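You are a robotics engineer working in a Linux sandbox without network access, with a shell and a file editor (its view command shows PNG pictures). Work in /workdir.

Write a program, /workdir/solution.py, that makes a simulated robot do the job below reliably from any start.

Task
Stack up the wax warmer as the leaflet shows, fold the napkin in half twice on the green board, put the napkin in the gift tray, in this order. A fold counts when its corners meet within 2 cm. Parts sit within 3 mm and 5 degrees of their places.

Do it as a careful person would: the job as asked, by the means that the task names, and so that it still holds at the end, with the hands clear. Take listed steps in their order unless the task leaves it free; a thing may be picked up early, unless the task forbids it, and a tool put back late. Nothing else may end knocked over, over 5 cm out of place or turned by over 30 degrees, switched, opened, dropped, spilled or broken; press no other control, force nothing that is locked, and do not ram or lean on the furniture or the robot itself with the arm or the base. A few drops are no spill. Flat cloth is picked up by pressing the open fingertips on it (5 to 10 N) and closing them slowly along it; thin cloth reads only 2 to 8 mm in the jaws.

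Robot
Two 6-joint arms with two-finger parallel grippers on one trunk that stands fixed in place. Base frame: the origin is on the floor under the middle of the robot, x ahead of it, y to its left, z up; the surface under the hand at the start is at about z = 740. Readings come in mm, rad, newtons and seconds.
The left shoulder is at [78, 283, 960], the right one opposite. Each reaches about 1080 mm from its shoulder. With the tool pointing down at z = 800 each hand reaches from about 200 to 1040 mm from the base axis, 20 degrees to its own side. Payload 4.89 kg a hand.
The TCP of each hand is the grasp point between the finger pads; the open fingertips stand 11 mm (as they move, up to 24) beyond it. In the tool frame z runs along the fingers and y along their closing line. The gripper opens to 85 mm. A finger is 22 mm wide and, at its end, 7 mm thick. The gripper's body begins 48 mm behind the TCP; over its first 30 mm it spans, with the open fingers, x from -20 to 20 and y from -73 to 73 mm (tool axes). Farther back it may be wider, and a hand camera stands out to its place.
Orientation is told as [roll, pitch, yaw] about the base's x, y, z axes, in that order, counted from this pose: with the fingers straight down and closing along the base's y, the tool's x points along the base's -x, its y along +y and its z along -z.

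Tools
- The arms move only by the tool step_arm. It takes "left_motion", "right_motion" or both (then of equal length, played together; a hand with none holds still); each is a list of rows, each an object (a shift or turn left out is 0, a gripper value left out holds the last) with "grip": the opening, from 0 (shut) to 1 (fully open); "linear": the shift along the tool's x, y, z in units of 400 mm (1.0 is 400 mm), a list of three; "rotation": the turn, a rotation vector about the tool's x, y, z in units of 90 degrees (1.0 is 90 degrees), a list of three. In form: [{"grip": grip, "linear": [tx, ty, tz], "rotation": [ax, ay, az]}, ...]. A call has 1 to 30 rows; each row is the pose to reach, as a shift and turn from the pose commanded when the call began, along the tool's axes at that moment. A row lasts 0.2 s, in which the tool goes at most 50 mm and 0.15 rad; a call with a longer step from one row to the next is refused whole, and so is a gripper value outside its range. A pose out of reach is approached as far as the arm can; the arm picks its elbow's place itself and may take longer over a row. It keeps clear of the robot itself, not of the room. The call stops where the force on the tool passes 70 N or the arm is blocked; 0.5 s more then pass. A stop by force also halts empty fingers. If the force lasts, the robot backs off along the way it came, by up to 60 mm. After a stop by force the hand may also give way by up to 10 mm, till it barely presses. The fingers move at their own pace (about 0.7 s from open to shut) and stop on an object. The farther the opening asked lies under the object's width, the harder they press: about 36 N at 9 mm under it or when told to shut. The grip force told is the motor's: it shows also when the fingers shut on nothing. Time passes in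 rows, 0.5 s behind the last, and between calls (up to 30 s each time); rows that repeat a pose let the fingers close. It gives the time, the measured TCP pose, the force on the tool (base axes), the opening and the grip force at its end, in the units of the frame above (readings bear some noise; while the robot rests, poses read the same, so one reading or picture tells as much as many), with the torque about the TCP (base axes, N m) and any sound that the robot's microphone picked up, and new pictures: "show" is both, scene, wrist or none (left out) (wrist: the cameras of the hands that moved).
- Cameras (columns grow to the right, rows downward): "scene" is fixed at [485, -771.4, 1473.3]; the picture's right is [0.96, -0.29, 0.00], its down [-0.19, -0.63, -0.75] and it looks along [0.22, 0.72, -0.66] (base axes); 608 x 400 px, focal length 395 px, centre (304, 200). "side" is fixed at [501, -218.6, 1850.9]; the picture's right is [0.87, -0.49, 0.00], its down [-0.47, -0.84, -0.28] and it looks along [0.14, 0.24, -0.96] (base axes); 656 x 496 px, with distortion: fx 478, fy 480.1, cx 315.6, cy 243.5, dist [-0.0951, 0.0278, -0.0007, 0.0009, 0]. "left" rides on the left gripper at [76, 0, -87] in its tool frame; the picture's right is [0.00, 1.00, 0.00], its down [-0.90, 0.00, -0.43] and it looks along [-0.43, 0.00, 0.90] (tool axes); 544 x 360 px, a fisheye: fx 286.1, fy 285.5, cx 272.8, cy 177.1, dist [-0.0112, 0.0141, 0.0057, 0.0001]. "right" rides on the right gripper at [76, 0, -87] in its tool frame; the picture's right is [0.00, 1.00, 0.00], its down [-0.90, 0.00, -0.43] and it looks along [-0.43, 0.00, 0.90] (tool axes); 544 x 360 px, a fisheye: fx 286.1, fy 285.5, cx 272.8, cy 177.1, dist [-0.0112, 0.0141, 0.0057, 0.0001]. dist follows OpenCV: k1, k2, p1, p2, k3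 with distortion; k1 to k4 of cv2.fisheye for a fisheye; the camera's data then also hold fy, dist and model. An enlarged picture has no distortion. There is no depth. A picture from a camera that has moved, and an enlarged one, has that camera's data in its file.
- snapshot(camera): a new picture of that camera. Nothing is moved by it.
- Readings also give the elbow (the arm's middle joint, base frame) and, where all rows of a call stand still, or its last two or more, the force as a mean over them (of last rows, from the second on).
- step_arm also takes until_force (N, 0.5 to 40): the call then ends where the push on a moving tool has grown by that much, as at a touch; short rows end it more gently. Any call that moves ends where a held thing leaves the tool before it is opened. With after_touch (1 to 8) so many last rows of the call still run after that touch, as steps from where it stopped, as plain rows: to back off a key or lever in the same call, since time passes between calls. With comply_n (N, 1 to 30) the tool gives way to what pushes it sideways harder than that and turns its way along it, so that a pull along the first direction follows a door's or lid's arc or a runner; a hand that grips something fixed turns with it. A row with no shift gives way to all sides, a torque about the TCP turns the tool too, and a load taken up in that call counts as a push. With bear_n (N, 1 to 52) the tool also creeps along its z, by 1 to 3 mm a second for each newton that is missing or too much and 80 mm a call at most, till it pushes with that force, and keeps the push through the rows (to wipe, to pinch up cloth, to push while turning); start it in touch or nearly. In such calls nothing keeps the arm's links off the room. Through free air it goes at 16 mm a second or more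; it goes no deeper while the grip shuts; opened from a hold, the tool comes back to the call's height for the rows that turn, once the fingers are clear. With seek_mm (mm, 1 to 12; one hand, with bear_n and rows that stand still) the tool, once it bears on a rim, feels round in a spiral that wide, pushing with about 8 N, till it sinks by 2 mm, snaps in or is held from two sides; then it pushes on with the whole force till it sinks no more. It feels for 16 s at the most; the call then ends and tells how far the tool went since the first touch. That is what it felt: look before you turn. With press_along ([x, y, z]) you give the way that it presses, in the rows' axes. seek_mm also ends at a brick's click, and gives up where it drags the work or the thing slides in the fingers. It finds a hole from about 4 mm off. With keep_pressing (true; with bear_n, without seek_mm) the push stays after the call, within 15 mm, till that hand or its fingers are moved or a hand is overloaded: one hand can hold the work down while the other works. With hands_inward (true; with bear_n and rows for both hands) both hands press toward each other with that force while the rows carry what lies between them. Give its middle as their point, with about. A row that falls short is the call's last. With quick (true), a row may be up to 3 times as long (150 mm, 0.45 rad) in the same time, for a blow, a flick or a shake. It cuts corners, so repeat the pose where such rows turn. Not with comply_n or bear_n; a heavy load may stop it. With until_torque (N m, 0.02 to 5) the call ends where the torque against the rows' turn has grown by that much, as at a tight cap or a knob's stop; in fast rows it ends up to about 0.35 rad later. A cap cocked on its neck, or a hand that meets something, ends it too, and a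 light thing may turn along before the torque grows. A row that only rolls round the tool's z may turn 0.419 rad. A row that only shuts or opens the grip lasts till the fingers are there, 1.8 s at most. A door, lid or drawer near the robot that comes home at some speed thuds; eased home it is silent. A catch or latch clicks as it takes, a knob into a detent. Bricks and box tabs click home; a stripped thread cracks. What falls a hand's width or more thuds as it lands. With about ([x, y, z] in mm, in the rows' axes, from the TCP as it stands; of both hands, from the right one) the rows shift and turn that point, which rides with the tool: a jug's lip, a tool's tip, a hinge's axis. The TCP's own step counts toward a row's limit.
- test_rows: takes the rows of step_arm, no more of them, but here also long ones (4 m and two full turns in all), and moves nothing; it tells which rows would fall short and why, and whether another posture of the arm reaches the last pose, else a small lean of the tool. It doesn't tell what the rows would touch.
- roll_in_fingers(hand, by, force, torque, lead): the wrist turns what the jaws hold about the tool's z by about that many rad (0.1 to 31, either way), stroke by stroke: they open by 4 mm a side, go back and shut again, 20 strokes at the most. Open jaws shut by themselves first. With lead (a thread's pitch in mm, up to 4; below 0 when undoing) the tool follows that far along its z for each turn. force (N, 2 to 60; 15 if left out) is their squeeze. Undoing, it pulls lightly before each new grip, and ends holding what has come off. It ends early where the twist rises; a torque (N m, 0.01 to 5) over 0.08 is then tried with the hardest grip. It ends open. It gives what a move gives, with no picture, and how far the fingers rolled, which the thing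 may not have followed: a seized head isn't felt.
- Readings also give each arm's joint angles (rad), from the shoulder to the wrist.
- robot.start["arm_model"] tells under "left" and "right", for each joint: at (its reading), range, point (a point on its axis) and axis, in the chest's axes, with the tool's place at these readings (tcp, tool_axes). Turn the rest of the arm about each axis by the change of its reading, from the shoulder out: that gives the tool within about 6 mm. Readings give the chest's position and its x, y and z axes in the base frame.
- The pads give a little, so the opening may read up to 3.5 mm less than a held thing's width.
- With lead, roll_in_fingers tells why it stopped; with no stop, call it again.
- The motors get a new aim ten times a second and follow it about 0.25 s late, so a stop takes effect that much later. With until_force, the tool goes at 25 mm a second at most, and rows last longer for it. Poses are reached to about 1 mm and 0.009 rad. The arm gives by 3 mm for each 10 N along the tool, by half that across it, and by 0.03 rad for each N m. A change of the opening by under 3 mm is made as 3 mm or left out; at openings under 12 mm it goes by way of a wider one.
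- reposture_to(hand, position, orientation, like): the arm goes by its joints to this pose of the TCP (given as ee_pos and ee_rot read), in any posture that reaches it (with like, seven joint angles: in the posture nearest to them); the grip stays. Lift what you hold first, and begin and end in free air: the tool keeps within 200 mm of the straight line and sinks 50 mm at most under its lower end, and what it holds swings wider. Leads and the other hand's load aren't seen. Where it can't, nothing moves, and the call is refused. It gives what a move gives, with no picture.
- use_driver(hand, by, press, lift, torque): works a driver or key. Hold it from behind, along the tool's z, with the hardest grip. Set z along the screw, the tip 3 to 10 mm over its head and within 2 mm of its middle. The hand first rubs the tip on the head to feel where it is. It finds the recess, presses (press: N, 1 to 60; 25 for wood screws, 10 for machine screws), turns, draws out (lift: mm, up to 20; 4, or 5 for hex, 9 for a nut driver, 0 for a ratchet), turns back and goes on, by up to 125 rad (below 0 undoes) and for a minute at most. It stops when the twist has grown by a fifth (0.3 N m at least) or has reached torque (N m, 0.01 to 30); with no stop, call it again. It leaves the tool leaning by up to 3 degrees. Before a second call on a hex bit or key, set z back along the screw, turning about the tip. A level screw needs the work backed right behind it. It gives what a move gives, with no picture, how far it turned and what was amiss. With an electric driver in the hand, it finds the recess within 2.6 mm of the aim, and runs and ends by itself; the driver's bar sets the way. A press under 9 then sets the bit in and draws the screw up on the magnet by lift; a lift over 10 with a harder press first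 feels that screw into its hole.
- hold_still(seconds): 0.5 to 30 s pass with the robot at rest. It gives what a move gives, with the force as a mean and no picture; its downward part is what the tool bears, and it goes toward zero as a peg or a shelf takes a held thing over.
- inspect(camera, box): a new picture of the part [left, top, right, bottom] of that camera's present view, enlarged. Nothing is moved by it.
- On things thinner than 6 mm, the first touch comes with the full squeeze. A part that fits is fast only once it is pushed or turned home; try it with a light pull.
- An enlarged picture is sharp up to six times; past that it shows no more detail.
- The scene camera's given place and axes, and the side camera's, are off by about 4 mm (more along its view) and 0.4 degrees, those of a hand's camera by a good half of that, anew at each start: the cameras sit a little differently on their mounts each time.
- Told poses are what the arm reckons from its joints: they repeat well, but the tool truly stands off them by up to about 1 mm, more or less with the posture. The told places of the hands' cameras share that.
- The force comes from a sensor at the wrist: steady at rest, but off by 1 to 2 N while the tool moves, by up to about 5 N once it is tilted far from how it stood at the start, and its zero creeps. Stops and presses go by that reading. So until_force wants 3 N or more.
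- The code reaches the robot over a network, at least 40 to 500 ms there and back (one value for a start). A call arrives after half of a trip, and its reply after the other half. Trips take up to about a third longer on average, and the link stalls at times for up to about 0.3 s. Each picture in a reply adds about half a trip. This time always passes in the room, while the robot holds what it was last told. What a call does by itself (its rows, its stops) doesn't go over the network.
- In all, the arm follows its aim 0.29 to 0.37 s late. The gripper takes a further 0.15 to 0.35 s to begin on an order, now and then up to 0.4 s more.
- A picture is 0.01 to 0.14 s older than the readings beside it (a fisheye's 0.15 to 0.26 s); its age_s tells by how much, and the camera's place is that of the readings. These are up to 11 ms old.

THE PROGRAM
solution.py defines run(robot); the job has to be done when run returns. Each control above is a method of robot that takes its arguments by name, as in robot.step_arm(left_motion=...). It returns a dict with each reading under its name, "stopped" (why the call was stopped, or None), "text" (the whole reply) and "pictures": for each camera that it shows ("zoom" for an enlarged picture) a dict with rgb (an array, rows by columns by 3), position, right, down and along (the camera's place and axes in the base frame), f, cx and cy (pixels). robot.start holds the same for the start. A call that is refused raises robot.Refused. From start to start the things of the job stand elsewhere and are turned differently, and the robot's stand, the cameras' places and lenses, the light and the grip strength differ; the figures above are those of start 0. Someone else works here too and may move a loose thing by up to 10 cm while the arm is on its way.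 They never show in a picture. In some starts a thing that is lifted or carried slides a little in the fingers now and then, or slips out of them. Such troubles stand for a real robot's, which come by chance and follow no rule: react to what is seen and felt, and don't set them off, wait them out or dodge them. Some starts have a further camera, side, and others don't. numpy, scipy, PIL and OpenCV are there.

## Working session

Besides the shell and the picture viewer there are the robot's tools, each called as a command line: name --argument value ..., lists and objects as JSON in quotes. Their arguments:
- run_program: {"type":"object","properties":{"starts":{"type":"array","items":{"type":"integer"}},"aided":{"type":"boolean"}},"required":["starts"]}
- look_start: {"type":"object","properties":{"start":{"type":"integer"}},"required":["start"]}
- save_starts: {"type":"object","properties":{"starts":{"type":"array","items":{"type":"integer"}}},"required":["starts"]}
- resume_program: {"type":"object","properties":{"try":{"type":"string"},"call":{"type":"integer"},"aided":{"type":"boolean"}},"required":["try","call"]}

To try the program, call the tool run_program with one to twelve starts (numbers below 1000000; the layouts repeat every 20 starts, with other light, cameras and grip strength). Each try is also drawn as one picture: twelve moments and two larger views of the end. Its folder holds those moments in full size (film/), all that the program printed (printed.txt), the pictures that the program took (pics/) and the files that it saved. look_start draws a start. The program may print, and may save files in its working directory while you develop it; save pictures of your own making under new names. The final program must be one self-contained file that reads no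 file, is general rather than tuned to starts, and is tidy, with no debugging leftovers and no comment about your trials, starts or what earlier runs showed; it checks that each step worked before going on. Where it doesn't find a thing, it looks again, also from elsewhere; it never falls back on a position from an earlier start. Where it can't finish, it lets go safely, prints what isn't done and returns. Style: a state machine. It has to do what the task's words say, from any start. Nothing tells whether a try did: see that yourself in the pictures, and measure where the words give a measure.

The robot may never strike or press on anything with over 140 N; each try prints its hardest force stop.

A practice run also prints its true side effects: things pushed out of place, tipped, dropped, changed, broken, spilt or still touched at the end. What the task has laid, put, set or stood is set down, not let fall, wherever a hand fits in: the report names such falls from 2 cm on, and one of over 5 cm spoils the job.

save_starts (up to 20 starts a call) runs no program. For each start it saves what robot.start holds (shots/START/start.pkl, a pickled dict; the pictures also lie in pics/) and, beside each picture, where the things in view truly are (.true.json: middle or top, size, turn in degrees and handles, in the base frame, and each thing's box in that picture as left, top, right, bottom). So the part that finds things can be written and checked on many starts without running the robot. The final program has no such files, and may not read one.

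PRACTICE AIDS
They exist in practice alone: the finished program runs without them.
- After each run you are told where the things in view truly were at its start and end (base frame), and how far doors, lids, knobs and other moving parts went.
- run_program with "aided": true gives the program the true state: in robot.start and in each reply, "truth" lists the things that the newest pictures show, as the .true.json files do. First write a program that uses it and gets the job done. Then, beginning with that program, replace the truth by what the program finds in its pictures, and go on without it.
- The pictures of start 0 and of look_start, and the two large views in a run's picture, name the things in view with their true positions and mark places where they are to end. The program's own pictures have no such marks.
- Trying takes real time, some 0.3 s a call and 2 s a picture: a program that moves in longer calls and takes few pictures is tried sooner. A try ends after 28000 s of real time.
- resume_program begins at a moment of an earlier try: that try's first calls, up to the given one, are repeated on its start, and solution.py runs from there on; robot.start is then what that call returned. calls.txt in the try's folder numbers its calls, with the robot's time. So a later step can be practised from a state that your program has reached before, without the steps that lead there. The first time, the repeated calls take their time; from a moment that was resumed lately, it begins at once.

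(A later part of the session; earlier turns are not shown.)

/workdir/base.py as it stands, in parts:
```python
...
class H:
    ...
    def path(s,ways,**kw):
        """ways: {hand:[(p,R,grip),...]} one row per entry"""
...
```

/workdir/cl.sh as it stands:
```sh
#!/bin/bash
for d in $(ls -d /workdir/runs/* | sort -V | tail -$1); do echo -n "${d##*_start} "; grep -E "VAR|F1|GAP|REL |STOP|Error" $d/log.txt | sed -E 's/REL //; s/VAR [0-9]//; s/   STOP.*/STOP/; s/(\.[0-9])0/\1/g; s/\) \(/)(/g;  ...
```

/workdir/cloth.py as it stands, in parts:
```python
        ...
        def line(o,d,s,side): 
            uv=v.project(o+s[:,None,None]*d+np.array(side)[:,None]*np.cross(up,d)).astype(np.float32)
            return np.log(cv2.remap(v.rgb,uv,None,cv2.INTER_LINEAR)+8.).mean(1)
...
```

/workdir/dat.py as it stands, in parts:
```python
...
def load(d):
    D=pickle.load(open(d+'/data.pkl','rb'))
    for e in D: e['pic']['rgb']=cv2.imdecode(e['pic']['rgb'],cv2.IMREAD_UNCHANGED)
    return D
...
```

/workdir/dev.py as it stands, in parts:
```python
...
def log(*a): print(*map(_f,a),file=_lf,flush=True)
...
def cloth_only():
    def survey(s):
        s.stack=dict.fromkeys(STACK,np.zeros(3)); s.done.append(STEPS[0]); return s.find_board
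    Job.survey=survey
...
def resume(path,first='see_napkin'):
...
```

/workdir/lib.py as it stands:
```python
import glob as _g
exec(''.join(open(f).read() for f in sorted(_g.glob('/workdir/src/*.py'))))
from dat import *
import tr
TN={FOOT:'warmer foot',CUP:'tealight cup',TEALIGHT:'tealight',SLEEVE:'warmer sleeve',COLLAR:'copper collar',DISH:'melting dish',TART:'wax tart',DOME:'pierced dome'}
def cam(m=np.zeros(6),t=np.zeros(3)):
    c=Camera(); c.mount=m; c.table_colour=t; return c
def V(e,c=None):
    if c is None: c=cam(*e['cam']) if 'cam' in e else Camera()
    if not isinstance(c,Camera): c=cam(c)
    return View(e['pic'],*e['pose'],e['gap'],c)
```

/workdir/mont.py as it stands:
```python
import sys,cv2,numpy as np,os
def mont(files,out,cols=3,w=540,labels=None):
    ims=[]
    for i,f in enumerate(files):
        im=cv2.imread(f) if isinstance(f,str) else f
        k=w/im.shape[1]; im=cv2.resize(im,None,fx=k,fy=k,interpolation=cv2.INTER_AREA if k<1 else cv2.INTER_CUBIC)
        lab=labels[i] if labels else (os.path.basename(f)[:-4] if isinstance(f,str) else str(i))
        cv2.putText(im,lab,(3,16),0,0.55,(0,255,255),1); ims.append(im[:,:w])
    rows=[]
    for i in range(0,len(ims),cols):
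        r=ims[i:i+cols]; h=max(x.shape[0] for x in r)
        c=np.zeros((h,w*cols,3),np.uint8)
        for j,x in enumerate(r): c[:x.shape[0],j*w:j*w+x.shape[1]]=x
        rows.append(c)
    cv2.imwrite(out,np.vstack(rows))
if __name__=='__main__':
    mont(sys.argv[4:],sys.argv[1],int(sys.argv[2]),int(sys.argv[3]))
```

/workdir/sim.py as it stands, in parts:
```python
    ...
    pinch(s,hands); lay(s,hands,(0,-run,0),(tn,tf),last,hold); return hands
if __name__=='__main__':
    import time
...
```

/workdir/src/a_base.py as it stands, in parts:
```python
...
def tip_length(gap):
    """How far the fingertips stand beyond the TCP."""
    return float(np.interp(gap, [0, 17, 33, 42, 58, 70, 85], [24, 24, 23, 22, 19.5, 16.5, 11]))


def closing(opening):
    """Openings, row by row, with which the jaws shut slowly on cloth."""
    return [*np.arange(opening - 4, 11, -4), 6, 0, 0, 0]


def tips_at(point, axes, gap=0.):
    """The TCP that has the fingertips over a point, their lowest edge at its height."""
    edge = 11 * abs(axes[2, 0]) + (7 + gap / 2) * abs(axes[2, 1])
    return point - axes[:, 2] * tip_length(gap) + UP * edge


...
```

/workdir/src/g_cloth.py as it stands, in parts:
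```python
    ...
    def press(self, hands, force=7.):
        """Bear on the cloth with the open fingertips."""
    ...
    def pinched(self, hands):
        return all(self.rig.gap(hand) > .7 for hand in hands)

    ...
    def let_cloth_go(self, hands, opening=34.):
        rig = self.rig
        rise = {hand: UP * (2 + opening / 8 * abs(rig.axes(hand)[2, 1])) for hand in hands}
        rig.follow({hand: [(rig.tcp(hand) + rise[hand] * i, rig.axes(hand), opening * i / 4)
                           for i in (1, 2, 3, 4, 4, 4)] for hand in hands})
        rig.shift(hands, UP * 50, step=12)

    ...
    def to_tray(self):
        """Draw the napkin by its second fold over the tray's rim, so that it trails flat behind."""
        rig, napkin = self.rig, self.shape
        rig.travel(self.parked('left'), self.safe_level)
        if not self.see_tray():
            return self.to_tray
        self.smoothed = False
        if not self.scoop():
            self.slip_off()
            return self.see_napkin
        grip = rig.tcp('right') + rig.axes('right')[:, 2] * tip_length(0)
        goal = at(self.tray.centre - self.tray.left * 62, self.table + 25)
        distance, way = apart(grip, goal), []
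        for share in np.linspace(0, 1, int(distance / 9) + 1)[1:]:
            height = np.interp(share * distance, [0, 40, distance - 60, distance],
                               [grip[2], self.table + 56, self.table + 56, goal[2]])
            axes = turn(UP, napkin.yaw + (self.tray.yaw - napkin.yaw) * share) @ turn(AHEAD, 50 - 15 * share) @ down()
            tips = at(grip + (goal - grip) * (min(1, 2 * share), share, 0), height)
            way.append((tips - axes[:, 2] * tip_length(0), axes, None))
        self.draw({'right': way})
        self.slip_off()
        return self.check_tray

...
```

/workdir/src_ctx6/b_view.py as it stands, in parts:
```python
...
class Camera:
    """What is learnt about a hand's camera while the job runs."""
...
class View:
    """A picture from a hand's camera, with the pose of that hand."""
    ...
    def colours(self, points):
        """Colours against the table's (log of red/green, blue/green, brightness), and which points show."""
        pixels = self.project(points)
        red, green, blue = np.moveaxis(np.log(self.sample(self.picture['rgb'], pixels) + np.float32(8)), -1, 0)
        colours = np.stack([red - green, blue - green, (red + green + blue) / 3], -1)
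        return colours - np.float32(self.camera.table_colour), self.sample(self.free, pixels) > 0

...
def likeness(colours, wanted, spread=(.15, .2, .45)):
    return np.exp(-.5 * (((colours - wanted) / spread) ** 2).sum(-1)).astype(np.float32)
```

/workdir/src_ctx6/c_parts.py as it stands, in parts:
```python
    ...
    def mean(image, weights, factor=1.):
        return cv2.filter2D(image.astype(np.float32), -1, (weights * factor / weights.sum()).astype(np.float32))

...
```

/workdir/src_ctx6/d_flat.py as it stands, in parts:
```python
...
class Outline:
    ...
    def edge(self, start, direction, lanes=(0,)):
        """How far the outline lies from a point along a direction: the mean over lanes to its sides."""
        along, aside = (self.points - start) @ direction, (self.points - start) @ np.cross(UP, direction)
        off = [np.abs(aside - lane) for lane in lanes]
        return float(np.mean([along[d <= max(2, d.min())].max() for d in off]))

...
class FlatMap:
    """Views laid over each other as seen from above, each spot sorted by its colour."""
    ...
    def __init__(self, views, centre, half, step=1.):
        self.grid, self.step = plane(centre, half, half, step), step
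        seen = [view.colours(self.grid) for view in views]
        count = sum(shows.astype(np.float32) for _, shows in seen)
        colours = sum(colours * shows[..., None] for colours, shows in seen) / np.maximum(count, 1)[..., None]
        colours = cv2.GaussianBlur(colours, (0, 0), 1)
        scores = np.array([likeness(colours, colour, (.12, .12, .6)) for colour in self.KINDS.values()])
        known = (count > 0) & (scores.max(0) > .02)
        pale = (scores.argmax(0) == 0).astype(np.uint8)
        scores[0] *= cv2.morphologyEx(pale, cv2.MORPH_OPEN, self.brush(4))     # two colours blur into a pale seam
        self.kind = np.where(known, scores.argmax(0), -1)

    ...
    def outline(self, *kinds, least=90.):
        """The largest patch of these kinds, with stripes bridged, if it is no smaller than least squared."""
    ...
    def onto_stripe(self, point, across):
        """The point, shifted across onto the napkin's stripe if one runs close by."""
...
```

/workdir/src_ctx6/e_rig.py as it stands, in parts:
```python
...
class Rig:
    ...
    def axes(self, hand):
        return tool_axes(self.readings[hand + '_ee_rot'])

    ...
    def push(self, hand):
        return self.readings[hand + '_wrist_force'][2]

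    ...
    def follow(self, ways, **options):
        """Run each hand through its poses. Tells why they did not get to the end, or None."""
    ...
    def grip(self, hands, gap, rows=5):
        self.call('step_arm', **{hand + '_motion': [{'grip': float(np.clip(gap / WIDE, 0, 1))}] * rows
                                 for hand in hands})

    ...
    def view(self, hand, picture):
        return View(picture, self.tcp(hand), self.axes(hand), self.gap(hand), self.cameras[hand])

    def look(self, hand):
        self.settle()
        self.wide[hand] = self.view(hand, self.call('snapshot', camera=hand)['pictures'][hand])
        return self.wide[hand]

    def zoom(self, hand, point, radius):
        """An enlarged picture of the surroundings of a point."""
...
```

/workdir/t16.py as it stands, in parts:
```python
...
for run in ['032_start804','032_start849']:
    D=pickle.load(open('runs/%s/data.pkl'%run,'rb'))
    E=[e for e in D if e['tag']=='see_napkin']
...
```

run_program --starts '[1041,1048,1052,1046,1021,1028,1032,1026]' --aided true

```text
start 1041: the program ran to its end; ended at 343 s after 189 calls; force stops 0; side effects: none; picture: runs/043_start1041/film.png
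truly, at the start (base frame, mm): warmer foot middle [736.0, 329.0, 750.0], turned 72.0 degrees; tealight cup middle [767.0, 620.0, 749.0], turned 41.0 degrees; tealight middle [591.0, 537.0, 756.0], turned -24.0 degrees; warmer sleeve middle [611.0, 356.0, 775.0], turned 21.0 degrees; copper collar middle [894.0, 340.0, 749.0], turned 63.0 degrees; melting dish middle [899.0, 557.0, 750.0], turned 68.0 degrees; wax tart middle [640.0, 441.0, 748.0], turned -170.0 degrees; pierced dome middle [812.0, 477.0, 760.0], turned 91.0 degrees; napkin middle [730.0, 75.0, 744.0], its own corners [[581.0, 217.0, 745.0], [587.0, -64.0, 745.0], [871.0, -62.0, 745.0], [864.0, 219.0, 745.0]], 100% lying open; green board top [710.0, 80.0, 744.0], turned -90.0 degrees; gift tray top [674.0, -235.0, 745.0], turned -93.0 degrees; gift tray middle [674.0, -235.0, 751.0], turned -93.0 degrees; wax tablet middle [705.0, 820.0, 789.0], turned -82.0 degrees
truly, at the end (base frame, mm): warmer foot middle [736.0, 329.0, 750.0], turned 72.0 degrees; tealight cup middle [767.0, 620.0, 749.0], turned 41.0 degrees; tealight middle [591.0, 537.0, 756.0], turned -24.0 degrees; warmer sleeve middle [611.0, 356.0, 775.0], turned 21.0 degrees; copper collar middle [894.0, 340.0, 749.0], turned 63.0 degrees; melting dish middle [899.0, 557.0, 750.0], turned 68.0 degrees; wax tart middle [640.0, 441.0, 748.0], turned -170.0 degrees; pierced dome middle [812.0, 477.0, 760.0], turned 91.0 degrees; napkin middle [616.0, 59.0, 746.0], its own corners [[538.0, 188.0, 745.0], [541.0, -69.0, 746.0], [546.0, -72.0, 746.0], [560.0, 199.0, 745.0]], 51% lying open; green board top [710.0, 80.0, 744.0], turned -90.0 degrees; gift tray top [674.0, -235.0, 745.0], turned -93.0 degrees; gift tray middle [674.0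, -235.0, 751.0], turned -93.0 degrees
Stopped: no success in the step "see napkin".
Done: stack the wax warmer
NOT DONE: fold the napkin twice
NOT DONE: put the napkin in the gift tray

start 1048: the program ran to its end; ended at 254 s after 135 calls; force stops 0; side effects: none; picture: runs/043_start1048/film.png
truly, at the start (base frame, mm): warmer foot middle [685.0, 350.0, 750.0], turned -18.0 degrees; tealight cup middle [679.0, 475.0, 749.0], turned -101.0 degrees; tealight middle [918.0, 487.0, 756.0], turned -168.0 degrees; warmer sleeve middle [579.0, 553.0, 775.0], turned -18.0 degrees; copper collar middle [809.0, 358.0, 749.0], turned -105.0 degrees; melting dish middle [906.0, 330.0, 750.0], turned -62.0 degrees; wax tart middle [562.0, 473.0, 748.0], turned -94.0 degrees; pierced dome middle [768.0, 543.0, 760.0], turned 84.0 degrees; napkin middle [699.0, 84.0, 744.0], its own corners [[570.0, 244.0, 745.0], [539.0, -35.0, 745.0], [820.0, -71.0, 745.0], [851.0, 209.0, 745.0]], 100% lying open; green board top [710.0, 80.0, 744.0], turned -90.0 degrees; gift tray top [734.0, -233.0, 745.0], turned -85.0 degrees; gift tray middle [734.0, -233.0, 751.0], turned -85.0 degrees
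truly, at the end (base frame, mm): warmer foot middle [686.0, 350.0, 750.0], turned -18.0 degrees; tealight cup middle [679.0, 475.0, 749.0], turned -101.0 degrees; tealight middle [918.0, 487.0, 756.0], turned -168.0 degrees; warmer sleeve middle [579.0, 553.0, 775.0], turned -18.0 degrees; copper collar middle [809.0, 358.0, 749.0], turned -105.0 degrees; melting dish middle [906.0, 330.0, 750.0], turned -62.0 degrees; wax tart middle [562.0, 473.0, 748.0], turned -94.0 degrees; pierced dome middle [768.0, 543.0, 760.0], turned 84.0 degrees; napkin middle [732.0, 71.0, 748.0], its own corners [[659.0, 145.0, 745.0], [670.0, 131.0, 745.0], [674.0, 139.0, 745.0], [664.0, 144.0, 745.0]], 27% lying open; green board top [710.0, 80.0, 744.0], turned -90.0 degrees; gift tray top [734.0, -233.0, 745.0], turned -85.0 degrees; gift tray middle [734.0, -233.0, 751.0], turned -85.0 degrees
Done: stack the wax warmer
Done: fold the napkin twice
NOT DONE: put the napkin in the gift tray

start 1052: the program ran to its end; ended at 375 s after 199 calls; force stops 0; side effects: none; picture: runs/043_start1052/film.png
truly, at the start (base frame, mm): warmer foot middle [753.0, 316.0, 750.0], turned -11.0 degrees; tealight cup middle [577.0, 472.0, 749.0], turned -13.0 degrees; tealight middle [592.0, 550.0, 756.0], turned -22.0 degrees; warmer sleeve middle [672.0, 428.0, 775.0], turned -22.0 degrees; copper collar middle [880.0, 329.0, 749.0], turned 47.0 degrees; melting dish middle [677.0, 591.0, 750.0], turned -117.0 degrees; wax tart middle [750.0, 411.0, 748.0], turned -24.0 degrees; pierced dome middle [873.0, 442.0, 760.0], turned 123.0 degrees; napkin middle [704.0, 66.0, 744.0], its own corners [[553.0, 207.0, 745.0], [563.0, -75.0, 745.0], [846.0, -70.0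, 745.0], [836.0, 212.0, 745.0]], 100% lying open; green board top [710.0, 80.0, 744.0], turned -90.0 degrees; gift tray top [772.0, -232.0, 745.0], turned -85.0 degrees
truly, at the end (base frame, mm): warmer foot middle [753.0, 316.0, 750.0], turned -11.0 degrees; tealight cup middle [577.0, 472.0, 749.0], turned -13.0 degrees; tealight middle [592.0, 550.0, 756.0], turned -22.0 degrees; warmer sleeve middle [672.0, 428.0, 775.0], turned -22.0 degrees; copper collar middle [880.0, 329.0, 749.0], turned 47.0 degrees; melting dish middle [677.0, 591.0, 750.0], turned -117.0 degrees; wax tart middle [750.0, 411.0, 748.0], turned -24.0 degrees; pierced dome middle [873.0, 442.0, 760.0], turned 123.0 degrees; napkin middle [730.0, 77.0, 753.0], its own corners [[673.0, 155.0, 746.0], [671.0, 127.0, 745.0], [649.0, 140.0, 745.0], [672.0, 146.0, 745.0]], 28% lying open; green board top [710.0, 80.0, 744.0], turned -90.0 degrees; gift tray top [772.0, -232.0, 745.0], turned -85.0 degrees; gift tray middle [772.0, -232.0, 751.0], turned -85.0 degrees
Stopped: no success in the step "see napkin".
Done: stack the wax warmer
NOT DONE: fold the napkin twice
NOT DONE: put the napkin in the gift tray

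start 1046: the program ran to its end; ended at 408 s after 189 calls; force stops 0; side effects: none; picture: runs/043_start1046/film.png
truly, at the start (base frame, mm): warmer foot middle [709.0, 308.0, 750.0], turned -37.0 degrees; tealight cup middle [599.0, 502.0, 749.0], turned -176.0 degrees; tealight middle [584.0, 269.0, 756.0], turned 93.0 degrees; warmer sleeve middle [700.0, 556.0, 775.0], turned -8.0 degrees; copper collar middle [850.0, 349.0, 749.0], turned -26.0 degrees; melting dish middle [605.0, 421.0, 750.0], turned -99.0 degrees; wax tart middle [778.0, 411.0, 748.0], turned 89.0 degrees; pierced dome middle [831.0, 536.0, 760.0], turned 85.0 degrees; napkin middle [736.0, 24.0, 744.0], its own corners [[586.0, 165.0, 745.0], [594.0, -116.0, 745.0], [878.0, -112.0, 745.0], [869.0, 169.0, 745.0]], 100% lying open; green board top [710.0, 30.0, 744.0], turned -90.0 degrees; gift tray top [684.0, -283.0, 745.0], turned -83.0 degrees; gift tray middle [684.0, -283.0, 751.0], turned -83.0 degrees
truly, at the end (base frame, mm): warmer foot middle [709.0, 307.0, 750.0], turned -37.0 degrees; tealight cup middle [599.0, 502.0, 749.0], turned -176.0 degrees; tealight middle [584.0, 269.0, 756.0], turned 93.0 degrees; warmer sleeve middle [700.0, 556.0, 775.0], turned -8.0 degrees; copper collar middle [850.0, 349.0, 749.0], turned -26.0 degrees; melting dish middle [605.0, 421.0, 750.0], turned -99.0 degrees; wax tart middle [778.0, 411.0, 748.0], turned 89.0 degrees; pierced dome middle [831.0, 536.0, 760.0], turned 85.0 degrees; napkin middle [627.0, -3.0, 746.0], its own corners [[588.0, 151.0, 745.0], [530.0, -106.0, 745.0], [542.0, -129.0, 746.0], [594.0, 145.0, 745.0]], 52% lying open; green board top [710.0, 30.0, 744.0], turned -90.0 degrees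; gift tray top [684.0, -283.0, 745.0], turned -83.0 degrees; gift tray middle [684.0, -283.0, 751.0], turned -83.0 degrees
Stopped: no success in the step "see napkin".
Done: stack the wax warmer
NOT DONE: fold the napkin twice
NOT DONE: put the napkin in the gift tray

start 1021: the program ran to its end; ended at 262 s after 154 calls; force stops 0; side effects: none; picture: runs/043_start1021/film.png
truly, at the start (base frame, mm): warmer foot middle [736.0, 329.0, 750.0], turned 72.0 degrees; tealight cup middle [767.0, 620.0, 749.0], turned 41.0 degrees; tealight middle [591.0, 537.0, 756.0], turned -24.0 degrees; warmer sleeve middle [611.0, 356.0, 775.0], turned 21.0 degrees; copper collar middle [894.0, 340.0, 749.0], turned 63.0 degrees; melting dish middle [899.0, 557.0, 750.0], turned 68.0 degrees; wax tart middle [640.0, 441.0, 748.0], turned -170.0 degrees; pierced dome middle [812.0, 477.0, 760.0], turned 91.0 degrees; napkin middle [730.0, 75.0, 744.0], its own corners [[581.0, 217.0, 745.0], [587.0, -64.0, 745.0], [871.0, -62.0, 745.0], [864.0, 219.0, 745.0]], 100% lying open; green board top [710.0, 80.0, 744.0], turned -90.0 degrees; gift tray top [674.0, -235.0, 745.0], turned -93.0 degrees; gift tray middle [674.0, -235.0, 751.0], turned -93.0 degrees
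truly, at the end (base frame, mm): warmer foot middle [708.0, 416.0, 750.0], turned 66.0 degrees; tealight cup middle [767.0, 620.0, 749.0], turned 41.0 degrees; tealight middle [591.0, 537.0, 756.0], turned -24.0 degrees; warmer sleeve middle [611.0, 356.0, 775.0], turned 21.0 degrees; copper collar middle [894.0, 340.0, 749.0], turned 63.0 degrees; melting dish middle [899.0, 557.0, 750.0], turned 68.0 degrees; wax tart middle [640.0, 441.0, 748.0], turned -170.0 degrees; pierced dome middle [812.0, 477.0, 760.0], turned 91.0 degrees; napkin middle [674.0, 61.0, 749.0], its own corners [[597.0, 139.0, 745.0], [610.0, 107.0, 745.0], [622.0, 131.0, 745.0], [606.0, 137.0, 745.0]], 28% lying open; green board top [710.0, 80.0, 744.0], turned -90.0 degrees; gift tray top [674.0, -235.0, 745.0], turned -93.0 degrees; gift tray middle [674.0, -235.0, 751.0], turned -93.0 degrees
Done: stack the wax warmer
Done: fold the napkin twice
NOT DONE: put the napkin in the gift tray

start 1028: the program ran to its end; ended at 204 s after 114 calls; force stops 0; side effects: none; picture: runs/043_start1028/film.png
truly, at the start (base frame, mm): warmer foot middle [685.0, 350.0, 750.0], turned -18.0 degrees; tealight cup middle [679.0, 475.0, 749.0], turned -101.0 degrees; tealight middle [918.0, 487.0, 756.0], turned -168.0 degrees; warmer sleeve middle [579.0, 553.0, 775.0], turned -18.0 degrees; copper collar middle [809.0, 358.0, 749.0], turned -105.0 degrees; melting dish middle [906.0, 330.0, 750.0], turned -62.0 degrees; wax tart middle [562.0, 473.0, 748.0], turned -94.0 degrees; pierced dome middle [768.0, 543.0, 760.0], turned 84.0 degrees; napkin middle [699.0, 84.0, 744.0], its own corners [[570.0, 244.0, 745.0], [539.0, -35.0, 745.0], [820.0, -71.0, 745.0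], [851.0, 209.0, 745.0]], 100% lying open; green board top [710.0, 80.0, 744.0], turned -90.0 degrees; gift tray top [734.0, -233.0, 745.0], turned -85.0 degrees; gift tray middle [734.0, -233.0, 751.0], turned -85.0 degrees
truly, at the end (base frame, mm): warmer foot middle [685.0, 350.0, 750.0], turned -18.0 degrees; tealight cup middle [679.0, 475.0, 749.0], turned -101.0 degrees; tealight middle [918.0, 487.0, 756.0], turned -168.0 degrees; warmer sleeve middle [579.0, 553.0, 775.0], turned -18.0 degrees; copper collar middle [809.0, 358.0, 749.0], turned -105.0 degrees; melting dish middle [906.0, 330.0, 750.0], turned -62.0 degrees; wax tart middle [562.0, 473.0, 748.0], turned -94.0 degrees; pierced dome middle [768.0, 543.0, 760.0], turned 84.0 degrees; napkin middle [747.0, 76.0, 750.0], its own corners [[658.0, 144.0, 745.0], [662.0, 103.0, 745.0], [737.0, 173.0, 745.0], [754.0, 187.0, 745.0]], 32% lying open; green board top [710.0, 80.0, 744.0], turned -90.0 degrees; gift tray top [734.0, -233.0, 745.0], turned -85.0 degrees; gift tray middle [734.0, -233.0, 751.0], turned -85.0 degrees
Done: stack the wax warmer
Done: fold the napkin twice
NOT DONE: put the napkin in the gift tray

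start 1032: the program ran to its end; ended at 218 s after 114 calls; force stops 0; side effects: none; picture: runs/043_start1032/film.png
truly, at the start (base frame, mm): warmer foot middle [753.0, 316.0, 750.0], turned -11.0 degrees; tealight cup middle [577.0, 472.0, 749.0], turned -13.0 degrees; tealight middle [592.0, 550.0, 756.0], turned -22.0 degrees; warmer sleeve middle [672.0, 428.0, 775.0], turned -22.0 degrees; copper collar middle [880.0, 329.0, 749.0], turned 47.0 degrees; melting dish middle [677.0, 591.0, 750.0], turned -117.0 degrees; wax tart middle [750.0, 411.0, 748.0], turned -24.0 degrees; pierced dome middle [873.0, 442.0, 760.0], turned 123.0 degrees; napkin middle [704.0, 66.0, 744.0], its own corners [[553.0, 207.0, 745.0], [563.0, -75.0, 745.0], [846.0, -70.0, 745.0], [836.0, 212.0, 745.0]], 100% lying open; green board top [710.0, 80.0, 744.0], turned -90.0 degrees; gift tray top [772.0, -232.0, 745.0], turned -85.0 degrees; gift tray middle [772.0, -232.0, 751.0], turned -85.0 degrees
truly, at the end (base frame, mm): warmer foot middle [753.0, 316.0, 750.0], turned -11.0 degrees; tealight cup middle [577.0, 472.0, 749.0], turned -13.0 degrees; tealight middle [592.0, 550.0, 756.0], turned -22.0 degrees; warmer sleeve middle [672.0, 428.0, 775.0], turned -22.0 degrees; copper collar middle [880.0, 329.0, 749.0], turned 47.0 degrees; melting dish middle [677.0, 591.0, 750.0], turned -117.0 degrees; wax tart middle [750.0, 411.0, 748.0], turned -24.0 degrees; pierced dome middle [873.0, 442.0, 760.0], turned 123.0 degrees; napkin middle [731.0, 70.0, 748.0], its own corners [[655.0, 148.0, 745.0], [676.0, 133.0, 745.0], [685.0, 140.0, 745.0], [662.0, 146.0, 745.0]], 28% lying open; green board top [710.0, 80.0, 744.0], turned -90.0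 degrees; gift tray top [772.0, -232.0, 745.0], turned -85.0 degrees; gift tray middle [772.0, -232.0, 751.0], turned -85.0 degrees
Done: stack the wax warmer
Done: fold the napkin twice
NOT DONE: put the napkin in the gift tray

start 1026: the program ran to its end; ended at 210 s after 114 calls; force stops 0; side effects: none; picture: runs/043_start1026/film.png
truly, at the start (base frame, mm): warmer foot middle [709.0, 308.0, 750.0], turned -37.0 degrees; tealight cup middle [599.0, 502.0, 749.0], turned -176.0 degrees; tealight middle [584.0, 269.0, 756.0], turned 93.0 degrees; warmer sleeve middle [700.0, 556.0, 775.0], turned -8.0 degrees; copper collar middle [850.0, 349.0, 749.0], turned -26.0 degrees; melting dish middle [605.0, 421.0, 750.0], turned -99.0 degrees; wax tart middle [778.0, 411.0, 748.0], turned 89.0 degrees; pierced dome middle [831.0, 536.0, 760.0], turned 85.0 degrees; napkin middle [736.0, 24.0, 744.0], its own corners [[586.0, 165.0, 745.0], [594.0, -116.0, 745.0], [878.0, -112.0, 745.0], [869.0, 169.0, 745.0]], 100% lying open; green board top [710.0, 30.0, 744.0], turned -90.0 degrees; gift tray top [684.0, -283.0, 745.0], turned -83.0 degrees; gift tray middle [684.0, -283.0, 751.0], turned -83.0 degrees; wax tablet middle [705.0, 770.0, 789.0], turned -82.0 degrees; folded class t-shirt middle [752.0, 777.0, 771.0], turned -89.0 degrees; folded class t-shirt middle [744.0, 769.0, 750.0], turned -91.0 degrees
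truly, at the end (base frame, mm): warmer foot middle [709.0, 307.0, 750.0], turned -37.0 degrees; tealight cup middle [599.0, 502.0, 749.0], turned -176.0 degrees; tealight middle [584.0, 269.0, 756.0], turned 93.0 degrees; warmer sleeve middle [700.0, 556.0, 775.0], turned -8.0 degrees; copper collar middle [850.0, 349.0, 749.0], turned -26.0 degrees; melting dish middle [605.0, 421.0, 750.0], turned -99.0 degrees; wax tart middle [778.0, 411.0, 748.0], turned 89.0 degrees; pierced dome middle [831.0, 536.0, 760.0], turned 85.0 degrees; napkin middle [682.0, 15.0, 748.0], its own corners [[609.0, 93.0, 745.0], [615.0, 62.0, 745.0], [619.0, 76.0, 745.0], [616.0, 93.0, 745.0]], 28% lying open; green board top [710.0, 30.0, 744.0], turned -90.0 degrees; gift tray top [684.0, -283.0, 745.0], turned -83.0 degrees; gift tray middle [684.0, -283.0, 751.0], turned -83.0 degrees
Done: stack the wax warmer
Done: fold the napkin twice
NOT DONE: put the napkin in the gift tray
```

```bash
cd /workdir; ./cl.sh 8
```

```text
1021 |g1.9 1.9|F1 (-3,2)(-1,2)|gop50|g4.8 11.5|(-9,2)(16,-6)(4,-30)=35|
1026 |g2.0 4.9|F1 (-5,2)(0,2)|gop50|g10.4 12.1|(-7,0)(3,-17)(-1,-31)=32|
1028 |g1.9 1.9|F1 (-6,3)(0,2)|gop50|g9.6 11.2|
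1032 |g2.0 2.0|F1 (-5,3)(-1,3)|gop50|g2.4 6.4|(-7,2)(23,-6)(14,-13)=31|
1041 |g2.0 2.0|F1 (-5,3)(0,3)|gop24|gfail|F1 (-1,11)(3,-4)|gop24|gfail|F1 (-9,2)(3,-4)|gop24|gfail|F1 (-14,0)(1,-3)|gop24|gfail|F1 (-16,-2)(-6,4)|gop24|gfail|
1046 |g1.9 1.9|F1 (-5,2)(-1,4)|gop24|gfail|F1 (-6,5)(2,-3)|gop24|gfail|F1 (-5,6)(2,-5)|gop24|gfail|F1 (-4,6)(2,-4)|gop24|gfail|F1 (-4,6)(-1,-1)|gop24|gfail|
1048 |g2.0 2.0|F1 (-4,2)(0,4)|gop24|gfail|F1 (-4,6)(2,-3)|gop24|g2.0 2.3|(-5,1)(10,-5)(6,-13)=18|
1052 |g1.9 1.9|F1 (-6,2)(-1,2)|gop24|gfail|F1 (-2,7)(1,0)|gop24|gfail|F1 (-3,10)(1,-1)|gop24|gfail|F1 (-4,6)(4,-6)|gop24|gfail|F1 (0,13)(2,-5)|gop24|g4.8 1.9|
```

```bash
cd /workdir; for r in 1008 1001 1000; do grep -E "^(second_fold|see_napkin)" runs/042_start$r/log.txt | head -4 | tr '\n' '|'; ls runs/042_start$r/*.pkl | xargs -n1 basename | tr '\n' ' '; echo; done; sed -n 88,100p runs/042_start1008/calls.txt | cut -c1-170
```

```text
see_napkin #0 t77 c54|see_napkin #1 t132 c76|second_fold #0 t146 c85|see_napkin #2 t198 c103|data.pkl state103.pkl state123.pkl state152.pkl state172.pkl state54.pkl state76.pkl 
see_napkin #0 t127 c94|see_napkin #1 t187 c116|second_fold #0 t200 c125|see_napkin #2 t248 c142|data.pkl state116.pkl state142.pkl state162.pkl state191.pkl state211.pkl state94.pkl 
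see_napkin #0 t75 c54|see_napkin #1 t134 c76|second_fold #0 t148 c85|see_napkin #2 t203 c103|data.pkl state103.pkl state123.pkl state152.pkl state172.pkl state54.pkl state76.pkl 
88 155.4 s step_arm
89 157.0 s step_arm
90 158.3 s step_arm
91 160.0 s step_arm
92 162.0 s step_arm
93 163.7 s step_arm
94 165.5 s step_arm
95 175.1 s step_arm
96 177.0 s step_arm
97 180.1 s step_arm
98 182.8 s step_arm
99 187.3 s step_arm
100 192.9 s step_arm
```

```bash
cd /workdir; cat > exp6.py <<'E'
def pinch(self, spots, opening):
    rig = self.rig; ims=[]
    for height in (45, 6):
        rig.go({hand: (tips_at(point + UP * height, axes), axes, opening) for hand, (point, axes) in spots.items()}, dwell=2)
    self.press(spots)
    def shot():
        ims.append([rig.zoom(h,rig.tcp(h)+rig.axes(h)[:,2]*14+rig.axes(h)[:,0]*10,45).picture['rgb'][...,::-1] for h in ('left','right')])
        log('GAP',*[x for h in HANDS for x in (rig.gap(h),rig.push(h),rig.readings[h+'_wrist_torque'][0])])
    for h in HANDS:
        if h not in rig.wide: rig.look(h)
    shot(); base={h:rig.tcp(h) for h in spots}; z={h:rig.axes(h) for h in spots}; last=opening
    for gaps in ([38,34],[30,26],[22,18],[14],[6,0,0,0,0,0]):
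        rig.follow({hand: [(rig.tcp(hand) - rig.axes(hand)[:, 2] * (tip_length(gap) - tip_length(last)), rig.axes(hand), gap) for gap in gaps+gaps[-1:]*2] for hand in spots}); last=gaps[-1]; shot()
    import mont; mont.mont([i[0] for i in ims]+[i[1] for i in ims][1::2],'/workdir/view/pinch.png',3,400)
    return self.pinched(spots)
Job.pinch=pinch
E
cat > solution.py <<'E'
import glob,sys
sys.path.insert(0,'/workdir')
exec(''.join(open(f).read() for f in sorted(glob.glob('/workdir/src/*.py'))))
exec(open('/workdir/dev.py').read())
exec(open('/workdir/exp6.py').read())
Job.smooth_on_board=lambda s:None
resume('/workdir/runs/042_start1008/state76.pkl')
E
```

```text
(no output)
```

resume_program --try "042_start1008" --call 76 --aided true

```text
start 1008: the program ran to its end; ended at 230 s after 66 calls; force stops 0; side effects: none; picture: runs/044_start1008/film.png
truly, at the start (base frame, mm): warmer foot middle [685.0, 350.0, 750.0], turned -18.0 degrees; tealight cup middle [679.0, 475.0, 749.0], turned -101.0 degrees; tealight middle [918.0, 488.0, 756.0], turned -168.0 degrees; warmer sleeve middle [579.0, 553.0, 775.0], turned -18.0 degrees; copper collar middle [809.0, 359.0, 749.0], turned -105.0 degrees; melting dish middle [906.0, 330.0, 750.0], turned -62.0 degrees; wax tart middle [562.0, 473.0, 748.0], turned -94.0 degrees; pierced dome middle [768.0, 543.0, 760.0], turned 84.0 degrees; napkin middle [699.0, 84.0, 744.0], its own corners [[570.0, 245.0, 745.0], [539.0, -35.0, 745.0], [820.0, -71.0, 745.0], [851.0, 209.0, 745.0]], 100% lying open; green board top [710.0, 80.0, 744.0], turned -90.0 degrees; gift tray top [734.0, -233.0, 745.0], turned -85.0 degrees; gift tray middle [734.0, -233.0, 751.0], turned -85.0 degrees
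truly, at the end (base frame, mm): warmer foot middle [685.0, 350.0, 750.0], turned -18.0 degrees; tealight cup middle [679.0, 475.0, 749.0], turned -101.0 degrees; tealight middle [918.0, 488.0, 756.0], turned -168.0 degrees; warmer sleeve middle [579.0, 553.0, 775.0], turned -18.0 degrees; copper collar middle [809.0, 359.0, 749.0], turned -105.0 degrees; melting dish middle [906.0, 330.0, 750.0], turned -62.0 degrees; wax tart middle [562.0, 473.0, 748.0], turned -94.0 degrees; pierced dome middle [768.0, 543.0, 760.0], turned 84.0 degrees; napkin middle [758.0, 83.0, 750.0], its own corners [[669.0, 146.0, 745.0], [647.0, 107.0, 745.0], [779.0, 191.0, 745.0], [818.0, 185.0, 745.0]], 37% lying open; green board top [710.0, 80.0, 744.0], turned -90.0 degrees; gift tray top [734.0, -233.0, 745.0], turned -85.0 degrees; gift tray middle [734.0, -233.0, 751.0], turned -85.0 degrees
Stopped: the napkin lies crooked.
Done: stack the wax warmer
NOT DONE: fold the napkin twice
NOT DONE: put the napkin in the gift tray
```

```bash
cd /workdir; ./cl.sh 1 600
```

```text
1008 F1 (-8,2)(-1,1)|g42.1 7.3 0.12 42.9 6.4 -0.12|g33.5 5.2 0.01 33.5 7.4 -0.01|g25.4 6.9 0.02 25.7 7.3 0.05|g17.2 5.1 -0.05 17.6 7.9 -0.02|g13.7 6.7 -0.03 14.0 7.5 0.01|g10.9 7.1 -0.06 5.1 7.7 -0.05|
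```

View /workdir/view/pinch.png

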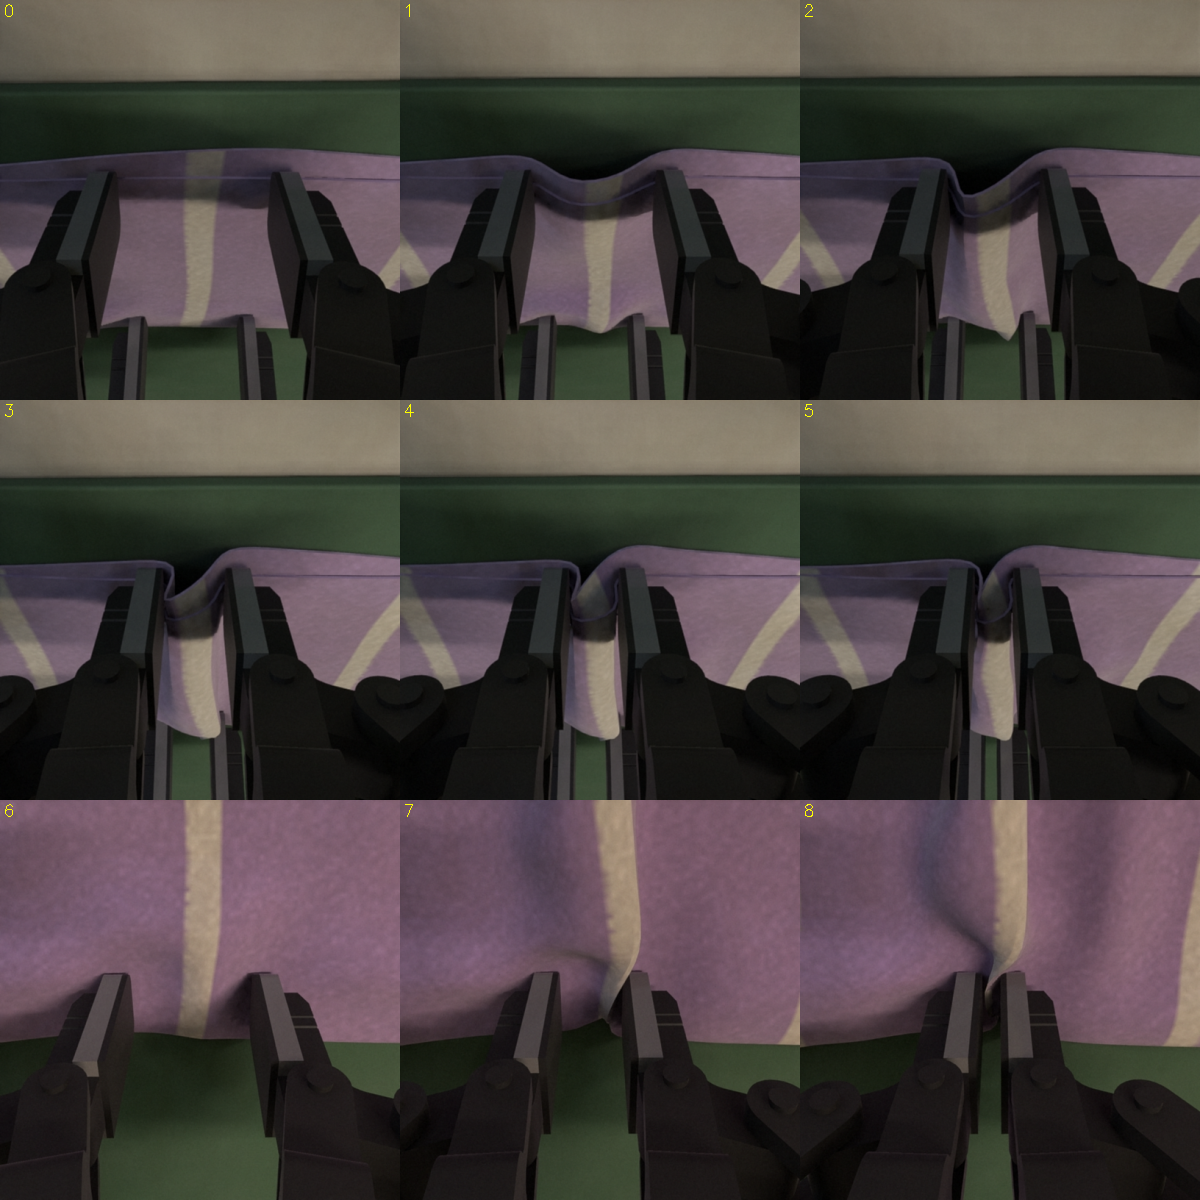

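```bash
cd /workdir; cat > solution.py <<'E'
import glob,sys
sys.path.insert(0,'/workdir')
exec(''.join(open(f).read() for f in sorted(glob.glob('/workdir/src/*.py'))))
exec(open('/workdir/dev.py').read())
SHOW=('op',)
VARIANTS=[[dict(op=34,dy=2,ni=21)]]
exec(open('/workdir/exp5.py').read())
exec(open('/workdir/exp6.py').read().replace('([38,34],[30,26],[22,18],[14],','([30],[26,22],[18],[14],').replace("[i[1] for i in ims][1::2],'/workdir/view/pinch.png',3,400","[i[1] for i in ims][0::5],'/workdir/view/pinch.png',4,300"))
resume('/workdir/runs/042_start1008/state76.pkl')
E
```

```text
(no output)
```

resume_program --try "042_start1008" --call 76 --aided true

```text
start 1008: the program ran to its end; ended at 229 s after 66 calls; force stops 0; side effects: none; picture: runs/045_start1008/film.png
truly, at the start (base frame, mm): warmer foot middle [685.0, 350.0, 750.0], turned -18.0 degrees; tealight cup middle [679.0, 475.0, 749.0], turned -101.0 degrees; tealight middle [918.0, 488.0, 756.0], turned -168.0 degrees; warmer sleeve middle [579.0, 553.0, 775.0], turned -18.0 degrees; copper collar middle [809.0, 359.0, 749.0], turned -105.0 degrees; melting dish middle [906.0, 330.0, 750.0], turned -62.0 degrees; wax tart middle [562.0, 473.0, 748.0], turned -94.0 degrees; pierced dome middle [768.0, 543.0, 760.0], turned 84.0 degrees; napkin middle [699.0, 84.0, 744.0], its own corners [[570.0, 245.0, 745.0], [539.0, -35.0, 745.0], [820.0, -71.0, 745.0], [851.0, 209.0, 745.0]], 100% lying open; green board top [710.0, 80.0, 744.0], turned -90.0 degrees; gift tray top [734.0, -233.0, 745.0], turned -85.0 degrees; gift tray middle [734.0, -233.0, 751.0], turned -85.0 degrees
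truly, at the end (base frame, mm): warmer foot middle [685.0, 350.0, 750.0], turned -18.0 degrees; tealight cup middle [679.0, 475.0, 749.0], turned -101.0 degrees; tealight middle [918.0, 488.0, 756.0], turned -168.0 degrees; warmer sleeve middle [579.0, 553.0, 775.0], turned -18.0 degrees; copper collar middle [809.0, 359.0, 749.0], turned -105.0 degrees; melting dish middle [906.0, 330.0, 750.0], turned -62.0 degrees; wax tart middle [562.0, 473.0, 748.0], turned -94.0 degrees; pierced dome middle [768.0, 543.0, 760.0], turned 84.0 degrees; napkin middle [733.0, 68.0, 751.0], its own corners [[665.0, 143.0, 745.0], [670.0, 123.0, 745.0], [668.0, 141.0, 745.0], [676.0, 142.0, 745.0]], 26% lying open; green board top [710.0, 80.0, 744.0], turned -90.0 degrees; gift tray top [734.0, -233.0, 745.0], turned -85.0 degrees; gift tray middle [734.0, -233.0, 751.0], turned -85.0 degrees
Done: stack the wax warmer
Done: fold the napkin twice
NOT DONE: put the napkin in the gift tray
```

```bash
cd /workdir; ./cl.sh 1 600
```

```text
1008 |F1 (-8,2)(-1,1)|gop34|g33.9 7.1 0.0 34.3 6.0 0.07|g29.2 7.9 -0.01 28.9 6.2 0.02|g21.1 7.8 -0.01 21.4 5.7 -0.02|g17.6 7.3 -0.04 17.6 5.5 0.02|g12.9 6.8 -0.15 13.3 5.5 -0.01|g4.7 6.4 -0.19 3.9 5.9 -0.04|(-11,1)(-8,-1)(-6,-19)=21|
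```

View /workdir/view/pinch.png

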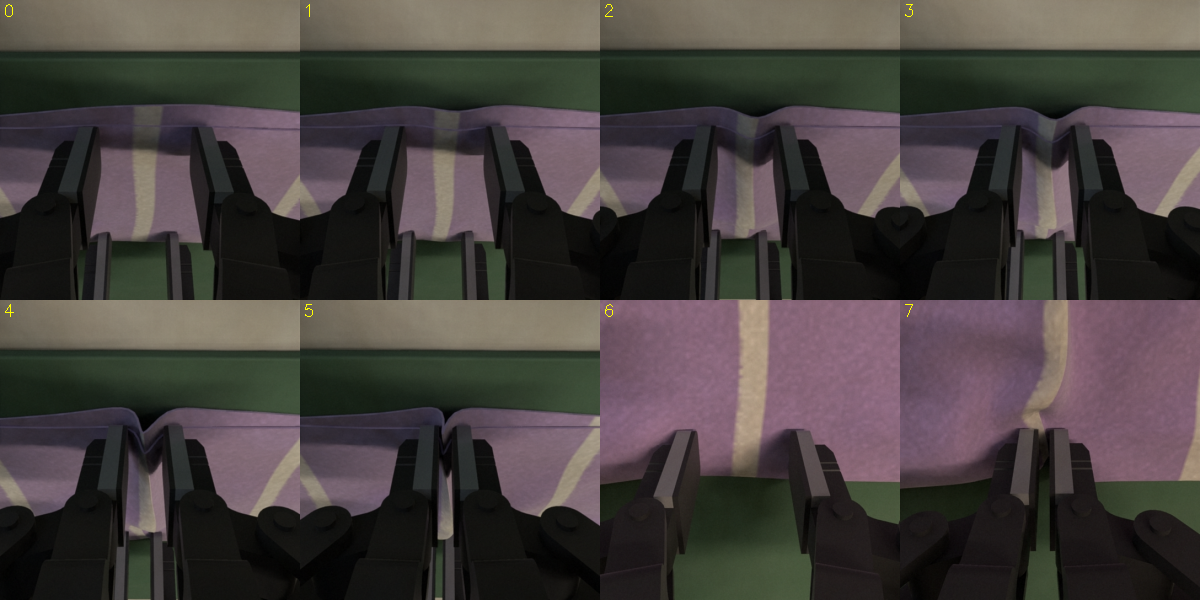

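```bash
cd /workdir; cat t16.py | head -20 | cut -c1-200; cat > t18.py <<'E'
import glob,pickle,sys
exec(''.join(open(f).read() for f in sorted(glob.glob('/workdir/src/*.py'))))
def views(run):
    out=[]
    for d in pickle.load(open(run+'/data.pkl','rb')):
        c=Camera(); c.mount,c.table_colour=d['cam']; P=dict(d['pic']); P['rgb']=cv2.imdecode(P['rgb'],1)
        if d['tag'] in('see_napkin','check_tray'): out.append((d,View(P,*d['pose'],d['gap'],c)))
    return out
def stripe(flat,point,across):
    off=flat.grid-point; a,b=off@across,off@np.cross(UP,across); near=(abs(a)<22)&(abs(b)<3)
    br=flat.colours[...,2][near]; w=np.maximum(br-np.median(br)-.4*(br.max()-np.median(br)),0)
    return np.average(a[near],weights=w),br.max()-np.median(br)
if __name__=='__main__':
  for run in sorted(glob.glob('runs/042_*')):
    V=views(run); vs=[v for d,v in V[2:4]]; c=np.array(V[3][0]['truth']['napkin']['centre'],float); c[2]=746
    flat=FlatMap(vs,c,260); s=flat.outline('napkin'); o=[]
    if s.size[0]>200 or s.size[1]<200: print(run,'skip'); continue
    for end,ins in ((1,(6,12,20)),(-1,(6,10,14,20,30))):
        out=s.ahead*end; inside=flat.onto_stripe(s.centre+out*(s.size[0]/2-20),s.left); e=inside+out*s.edge(inside,out,(-20,20))
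        o+=[np.round([stripe(flat,e-out*i,s.left)[0] for i in ins],1)]
    print(run[-4:],*o,round(stripe(flat,e-out*10,s.left)[1],2),s.size.round())
E
sed -i 's/        colours = cv2.GaussianBlur(colours, (0, 0), 1)\n        scores/XX/' src/d_flat.py; python3 - <<'E'
s=open('/workdir/src/d_flat.py').read()
s=s.replace("""        colours = cv2.GaussianBlur(colours, (0, 0), 1)
        scores = np.array([likeness(colours, colour,""","""        self.colours = cv2.GaussianBlur(colours, (0, 0), 1)
        scores = np.array([likeness(self.colours, colour,""")
open('/workdir/src/d_flat.py','w').write(s)
E
python3 t18.py
```

```text
from lib import *
import pickle
from mont import mont
ims=[];lab=[]
for run in ['032_start804','032_start849']:
    D=pickle.load(open('runs/%s/data.pkl'%run,'rb'))
    E=[e for e in D if e['tag']=='see_napkin']
    ext=[np.ptp(np.array(e['truth']['napkin']['own_corners'],float)[:,0]) for e in E]
    k=[i for i,x in enumerate(ext) if x<100][0]
    for i in (k-2,k):
        acc=0;n=0
        for e in E[i:i+2]:
            e=dict(e); e['pic']=dict(e['pic']); e['pic']['rgb']=cv2.imdecode(e['pic']['rgb'],1) if e['pic']['rgb'].ndim<3 else e['pic']['rgb']
            v=V(e); t=e['truth']['napkin']; c=at(t['centre'],746)
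            g=plane(c,180,180,.6)[::-1,::-1]; px=v.project(g); ok=(v.sample(v.free,px)>0)[...,None]; acc=acc+ok*v.sample(v.picture['rgb'],px)[...,::-1].astype(float); n=n+ok
        im=(acc/np.maximum(n,1)).astype(np.uint8)
        for q in t['own_corners']: cv2.circle(im,(int((c[1]+180-q[1])/.6),int((c[0]+180-q[0])/.6)),3,(0,255,255),-1)
        ims.append(im); lab.append(run)
mont(ims,'view/m.png',2,600,lab)
1000 [-1.3 -0.8  0.1] [-0.6 -0.8 -0.2 -0.1 -0.7] 0.28 [149. 291.]
1001 [-1.  -0.5  0.4] [ 0.2  0.   0.4  0.3 -0.4] 0.26 [149. 290.]
1003 [-1.  -0.6  0.3] [-0.4 -0.6 -0.   0.  -0.6] 0.25 [149. 291.]
1005 [-1.1 -0.4  0.8] [ 0.9  0.7  0.6  0.1 -0.4] 0.27 [150. 290.]
1006 [-0.7 -0.1  1. ] [-0.7 -0.9 -0.3 -0.2 -0.7] 0.25 [149. 291.]
1008 [-1.1 -0.6  0.3] [ 0.7  0.3 -0.2 -0.5 -0.9] 0.26 [149. 291.]
1010 [-0.5 -0.   0.9] [-0.2 -0.1  0.2 -0.1 -0.7] 0.26 [148. 292.]
1012 [-1.2 -0.6  0.5] [-0.2 -0.4  0.2  0.2 -0.3] 0.23 [149. 291.]
```

```bash
cd /workdir; cat > exp7.py <<'E'
def off_stripe(view, point):
    """How far the napkin's stripe runs from the middle between the fingers, along their closing line."""
    x, y, z = view.tool.T
    lanes = np.arange(-40, 40.1, .25)
    faces = view.tcp + 11 * x + (tip_length(view.gap) - np.arange(3, 16.))[:, None, None] * z + lanes[:, None] * y
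    shade = np.gradient(view.colours(faces)[0].mean(0), axis=0)
    shifts = np.arange(-16, 17)
    rims = np.abs(np.abs(lanes) - view.gap / 2 - 3.5) < 7
    mirror = [-(np.roll(shade, -s, 0) * np.roll(shade, -s, 0)[::-1])[rims].sum() for s in shifts]
    middle = shifts[np.argmax(mirror)] * .25
    near = lanes[np.abs(lanes) < 13]
    cloth = point + np.arange(-3, 3.1)[:, None, None] * np.cross(y, UP) + (near + (view.tcp - point) @ y)[:, None] * y
    blue = view.colours(cloth)[0][..., 1].mean(0)
    weights = np.maximum((blue.max() + blue.min()) / 2 - blue, 0)
    return np.average(near, weights=weights) - middle, middle, np.ptp(blue)
_p0=Job.pinch
def pinch(self, spots, opening):
    if opening==40: return _p0(self,spots,opening)
    rig = self.rig; op=dict(zip(('right','left'),opening))
    for height in (45, 6):
        rig.go({hand: (tips_at(point + UP * height, axes), axes, op[hand]) for hand, (point, axes) in spots.items()}, dwell=2)
    for h in HANDS:
        if h not in rig.wide: rig.look(h)
    o={h:off_stripe(rig.zoom(h,spots[h][0],50),spots[h][0]-AHEAD*7*(h=='left')) for h in spots}
    log('GAP off',*[np.array(o[h]) for h in o])
    rig.go({h:(rig.tcp(h)+rig.axes(h)[:,1]*(o[h][0]+CEN[h]),rig.axes(h),None) for h in spots},dwell=1)
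    self.press(spots)
    n=len(closing(max(opening))); gaps={h:np.array(closing(max(opening)))*np.where(np.array(closing(max(opening)))>11,1,1) for h in spots}
    gaps={h:[*np.linspace(op[h],14,n-3)[1:],6,0,0,0] for h in spots}
    rig.follow({hand: [(rig.tcp(hand) - rig.axes(hand)[:, 2] * (tip_length(gap) - tip_length(op[hand])), rig.axes(hand), gap) for gap in gaps[hand]] for hand in spots})
    rig.grip(spots, 0, rows=6); log('GAP',*[rig.gap(h) for h in spots])
    for h in spots: rig.zoom(h,spots[h][0],40)
    if self.pinched(spots): return True
    self.let_cloth_go(spots); return False
Job.pinch=pinch
E
cat > solution.py <<'E'
import glob,sys
exec(''.join(open(f).read() for f in sorted(glob.glob('/workdir/src/*.py'))))
exec(open('/workdir/dev.py').read())
SHOW=('op',); CEN=dict(left=0,right=0)
VARIANTS=[[dict(op=(42,37),ni=21)],[dict(op=(42,42),ni=21)]]
exec(open('/workdir/exp5.py').read())
exec(open('/workdir/exp7.py').read())
Job.MOST_VISITS=6
cloth_only()
E
```

```text
(no output)
```

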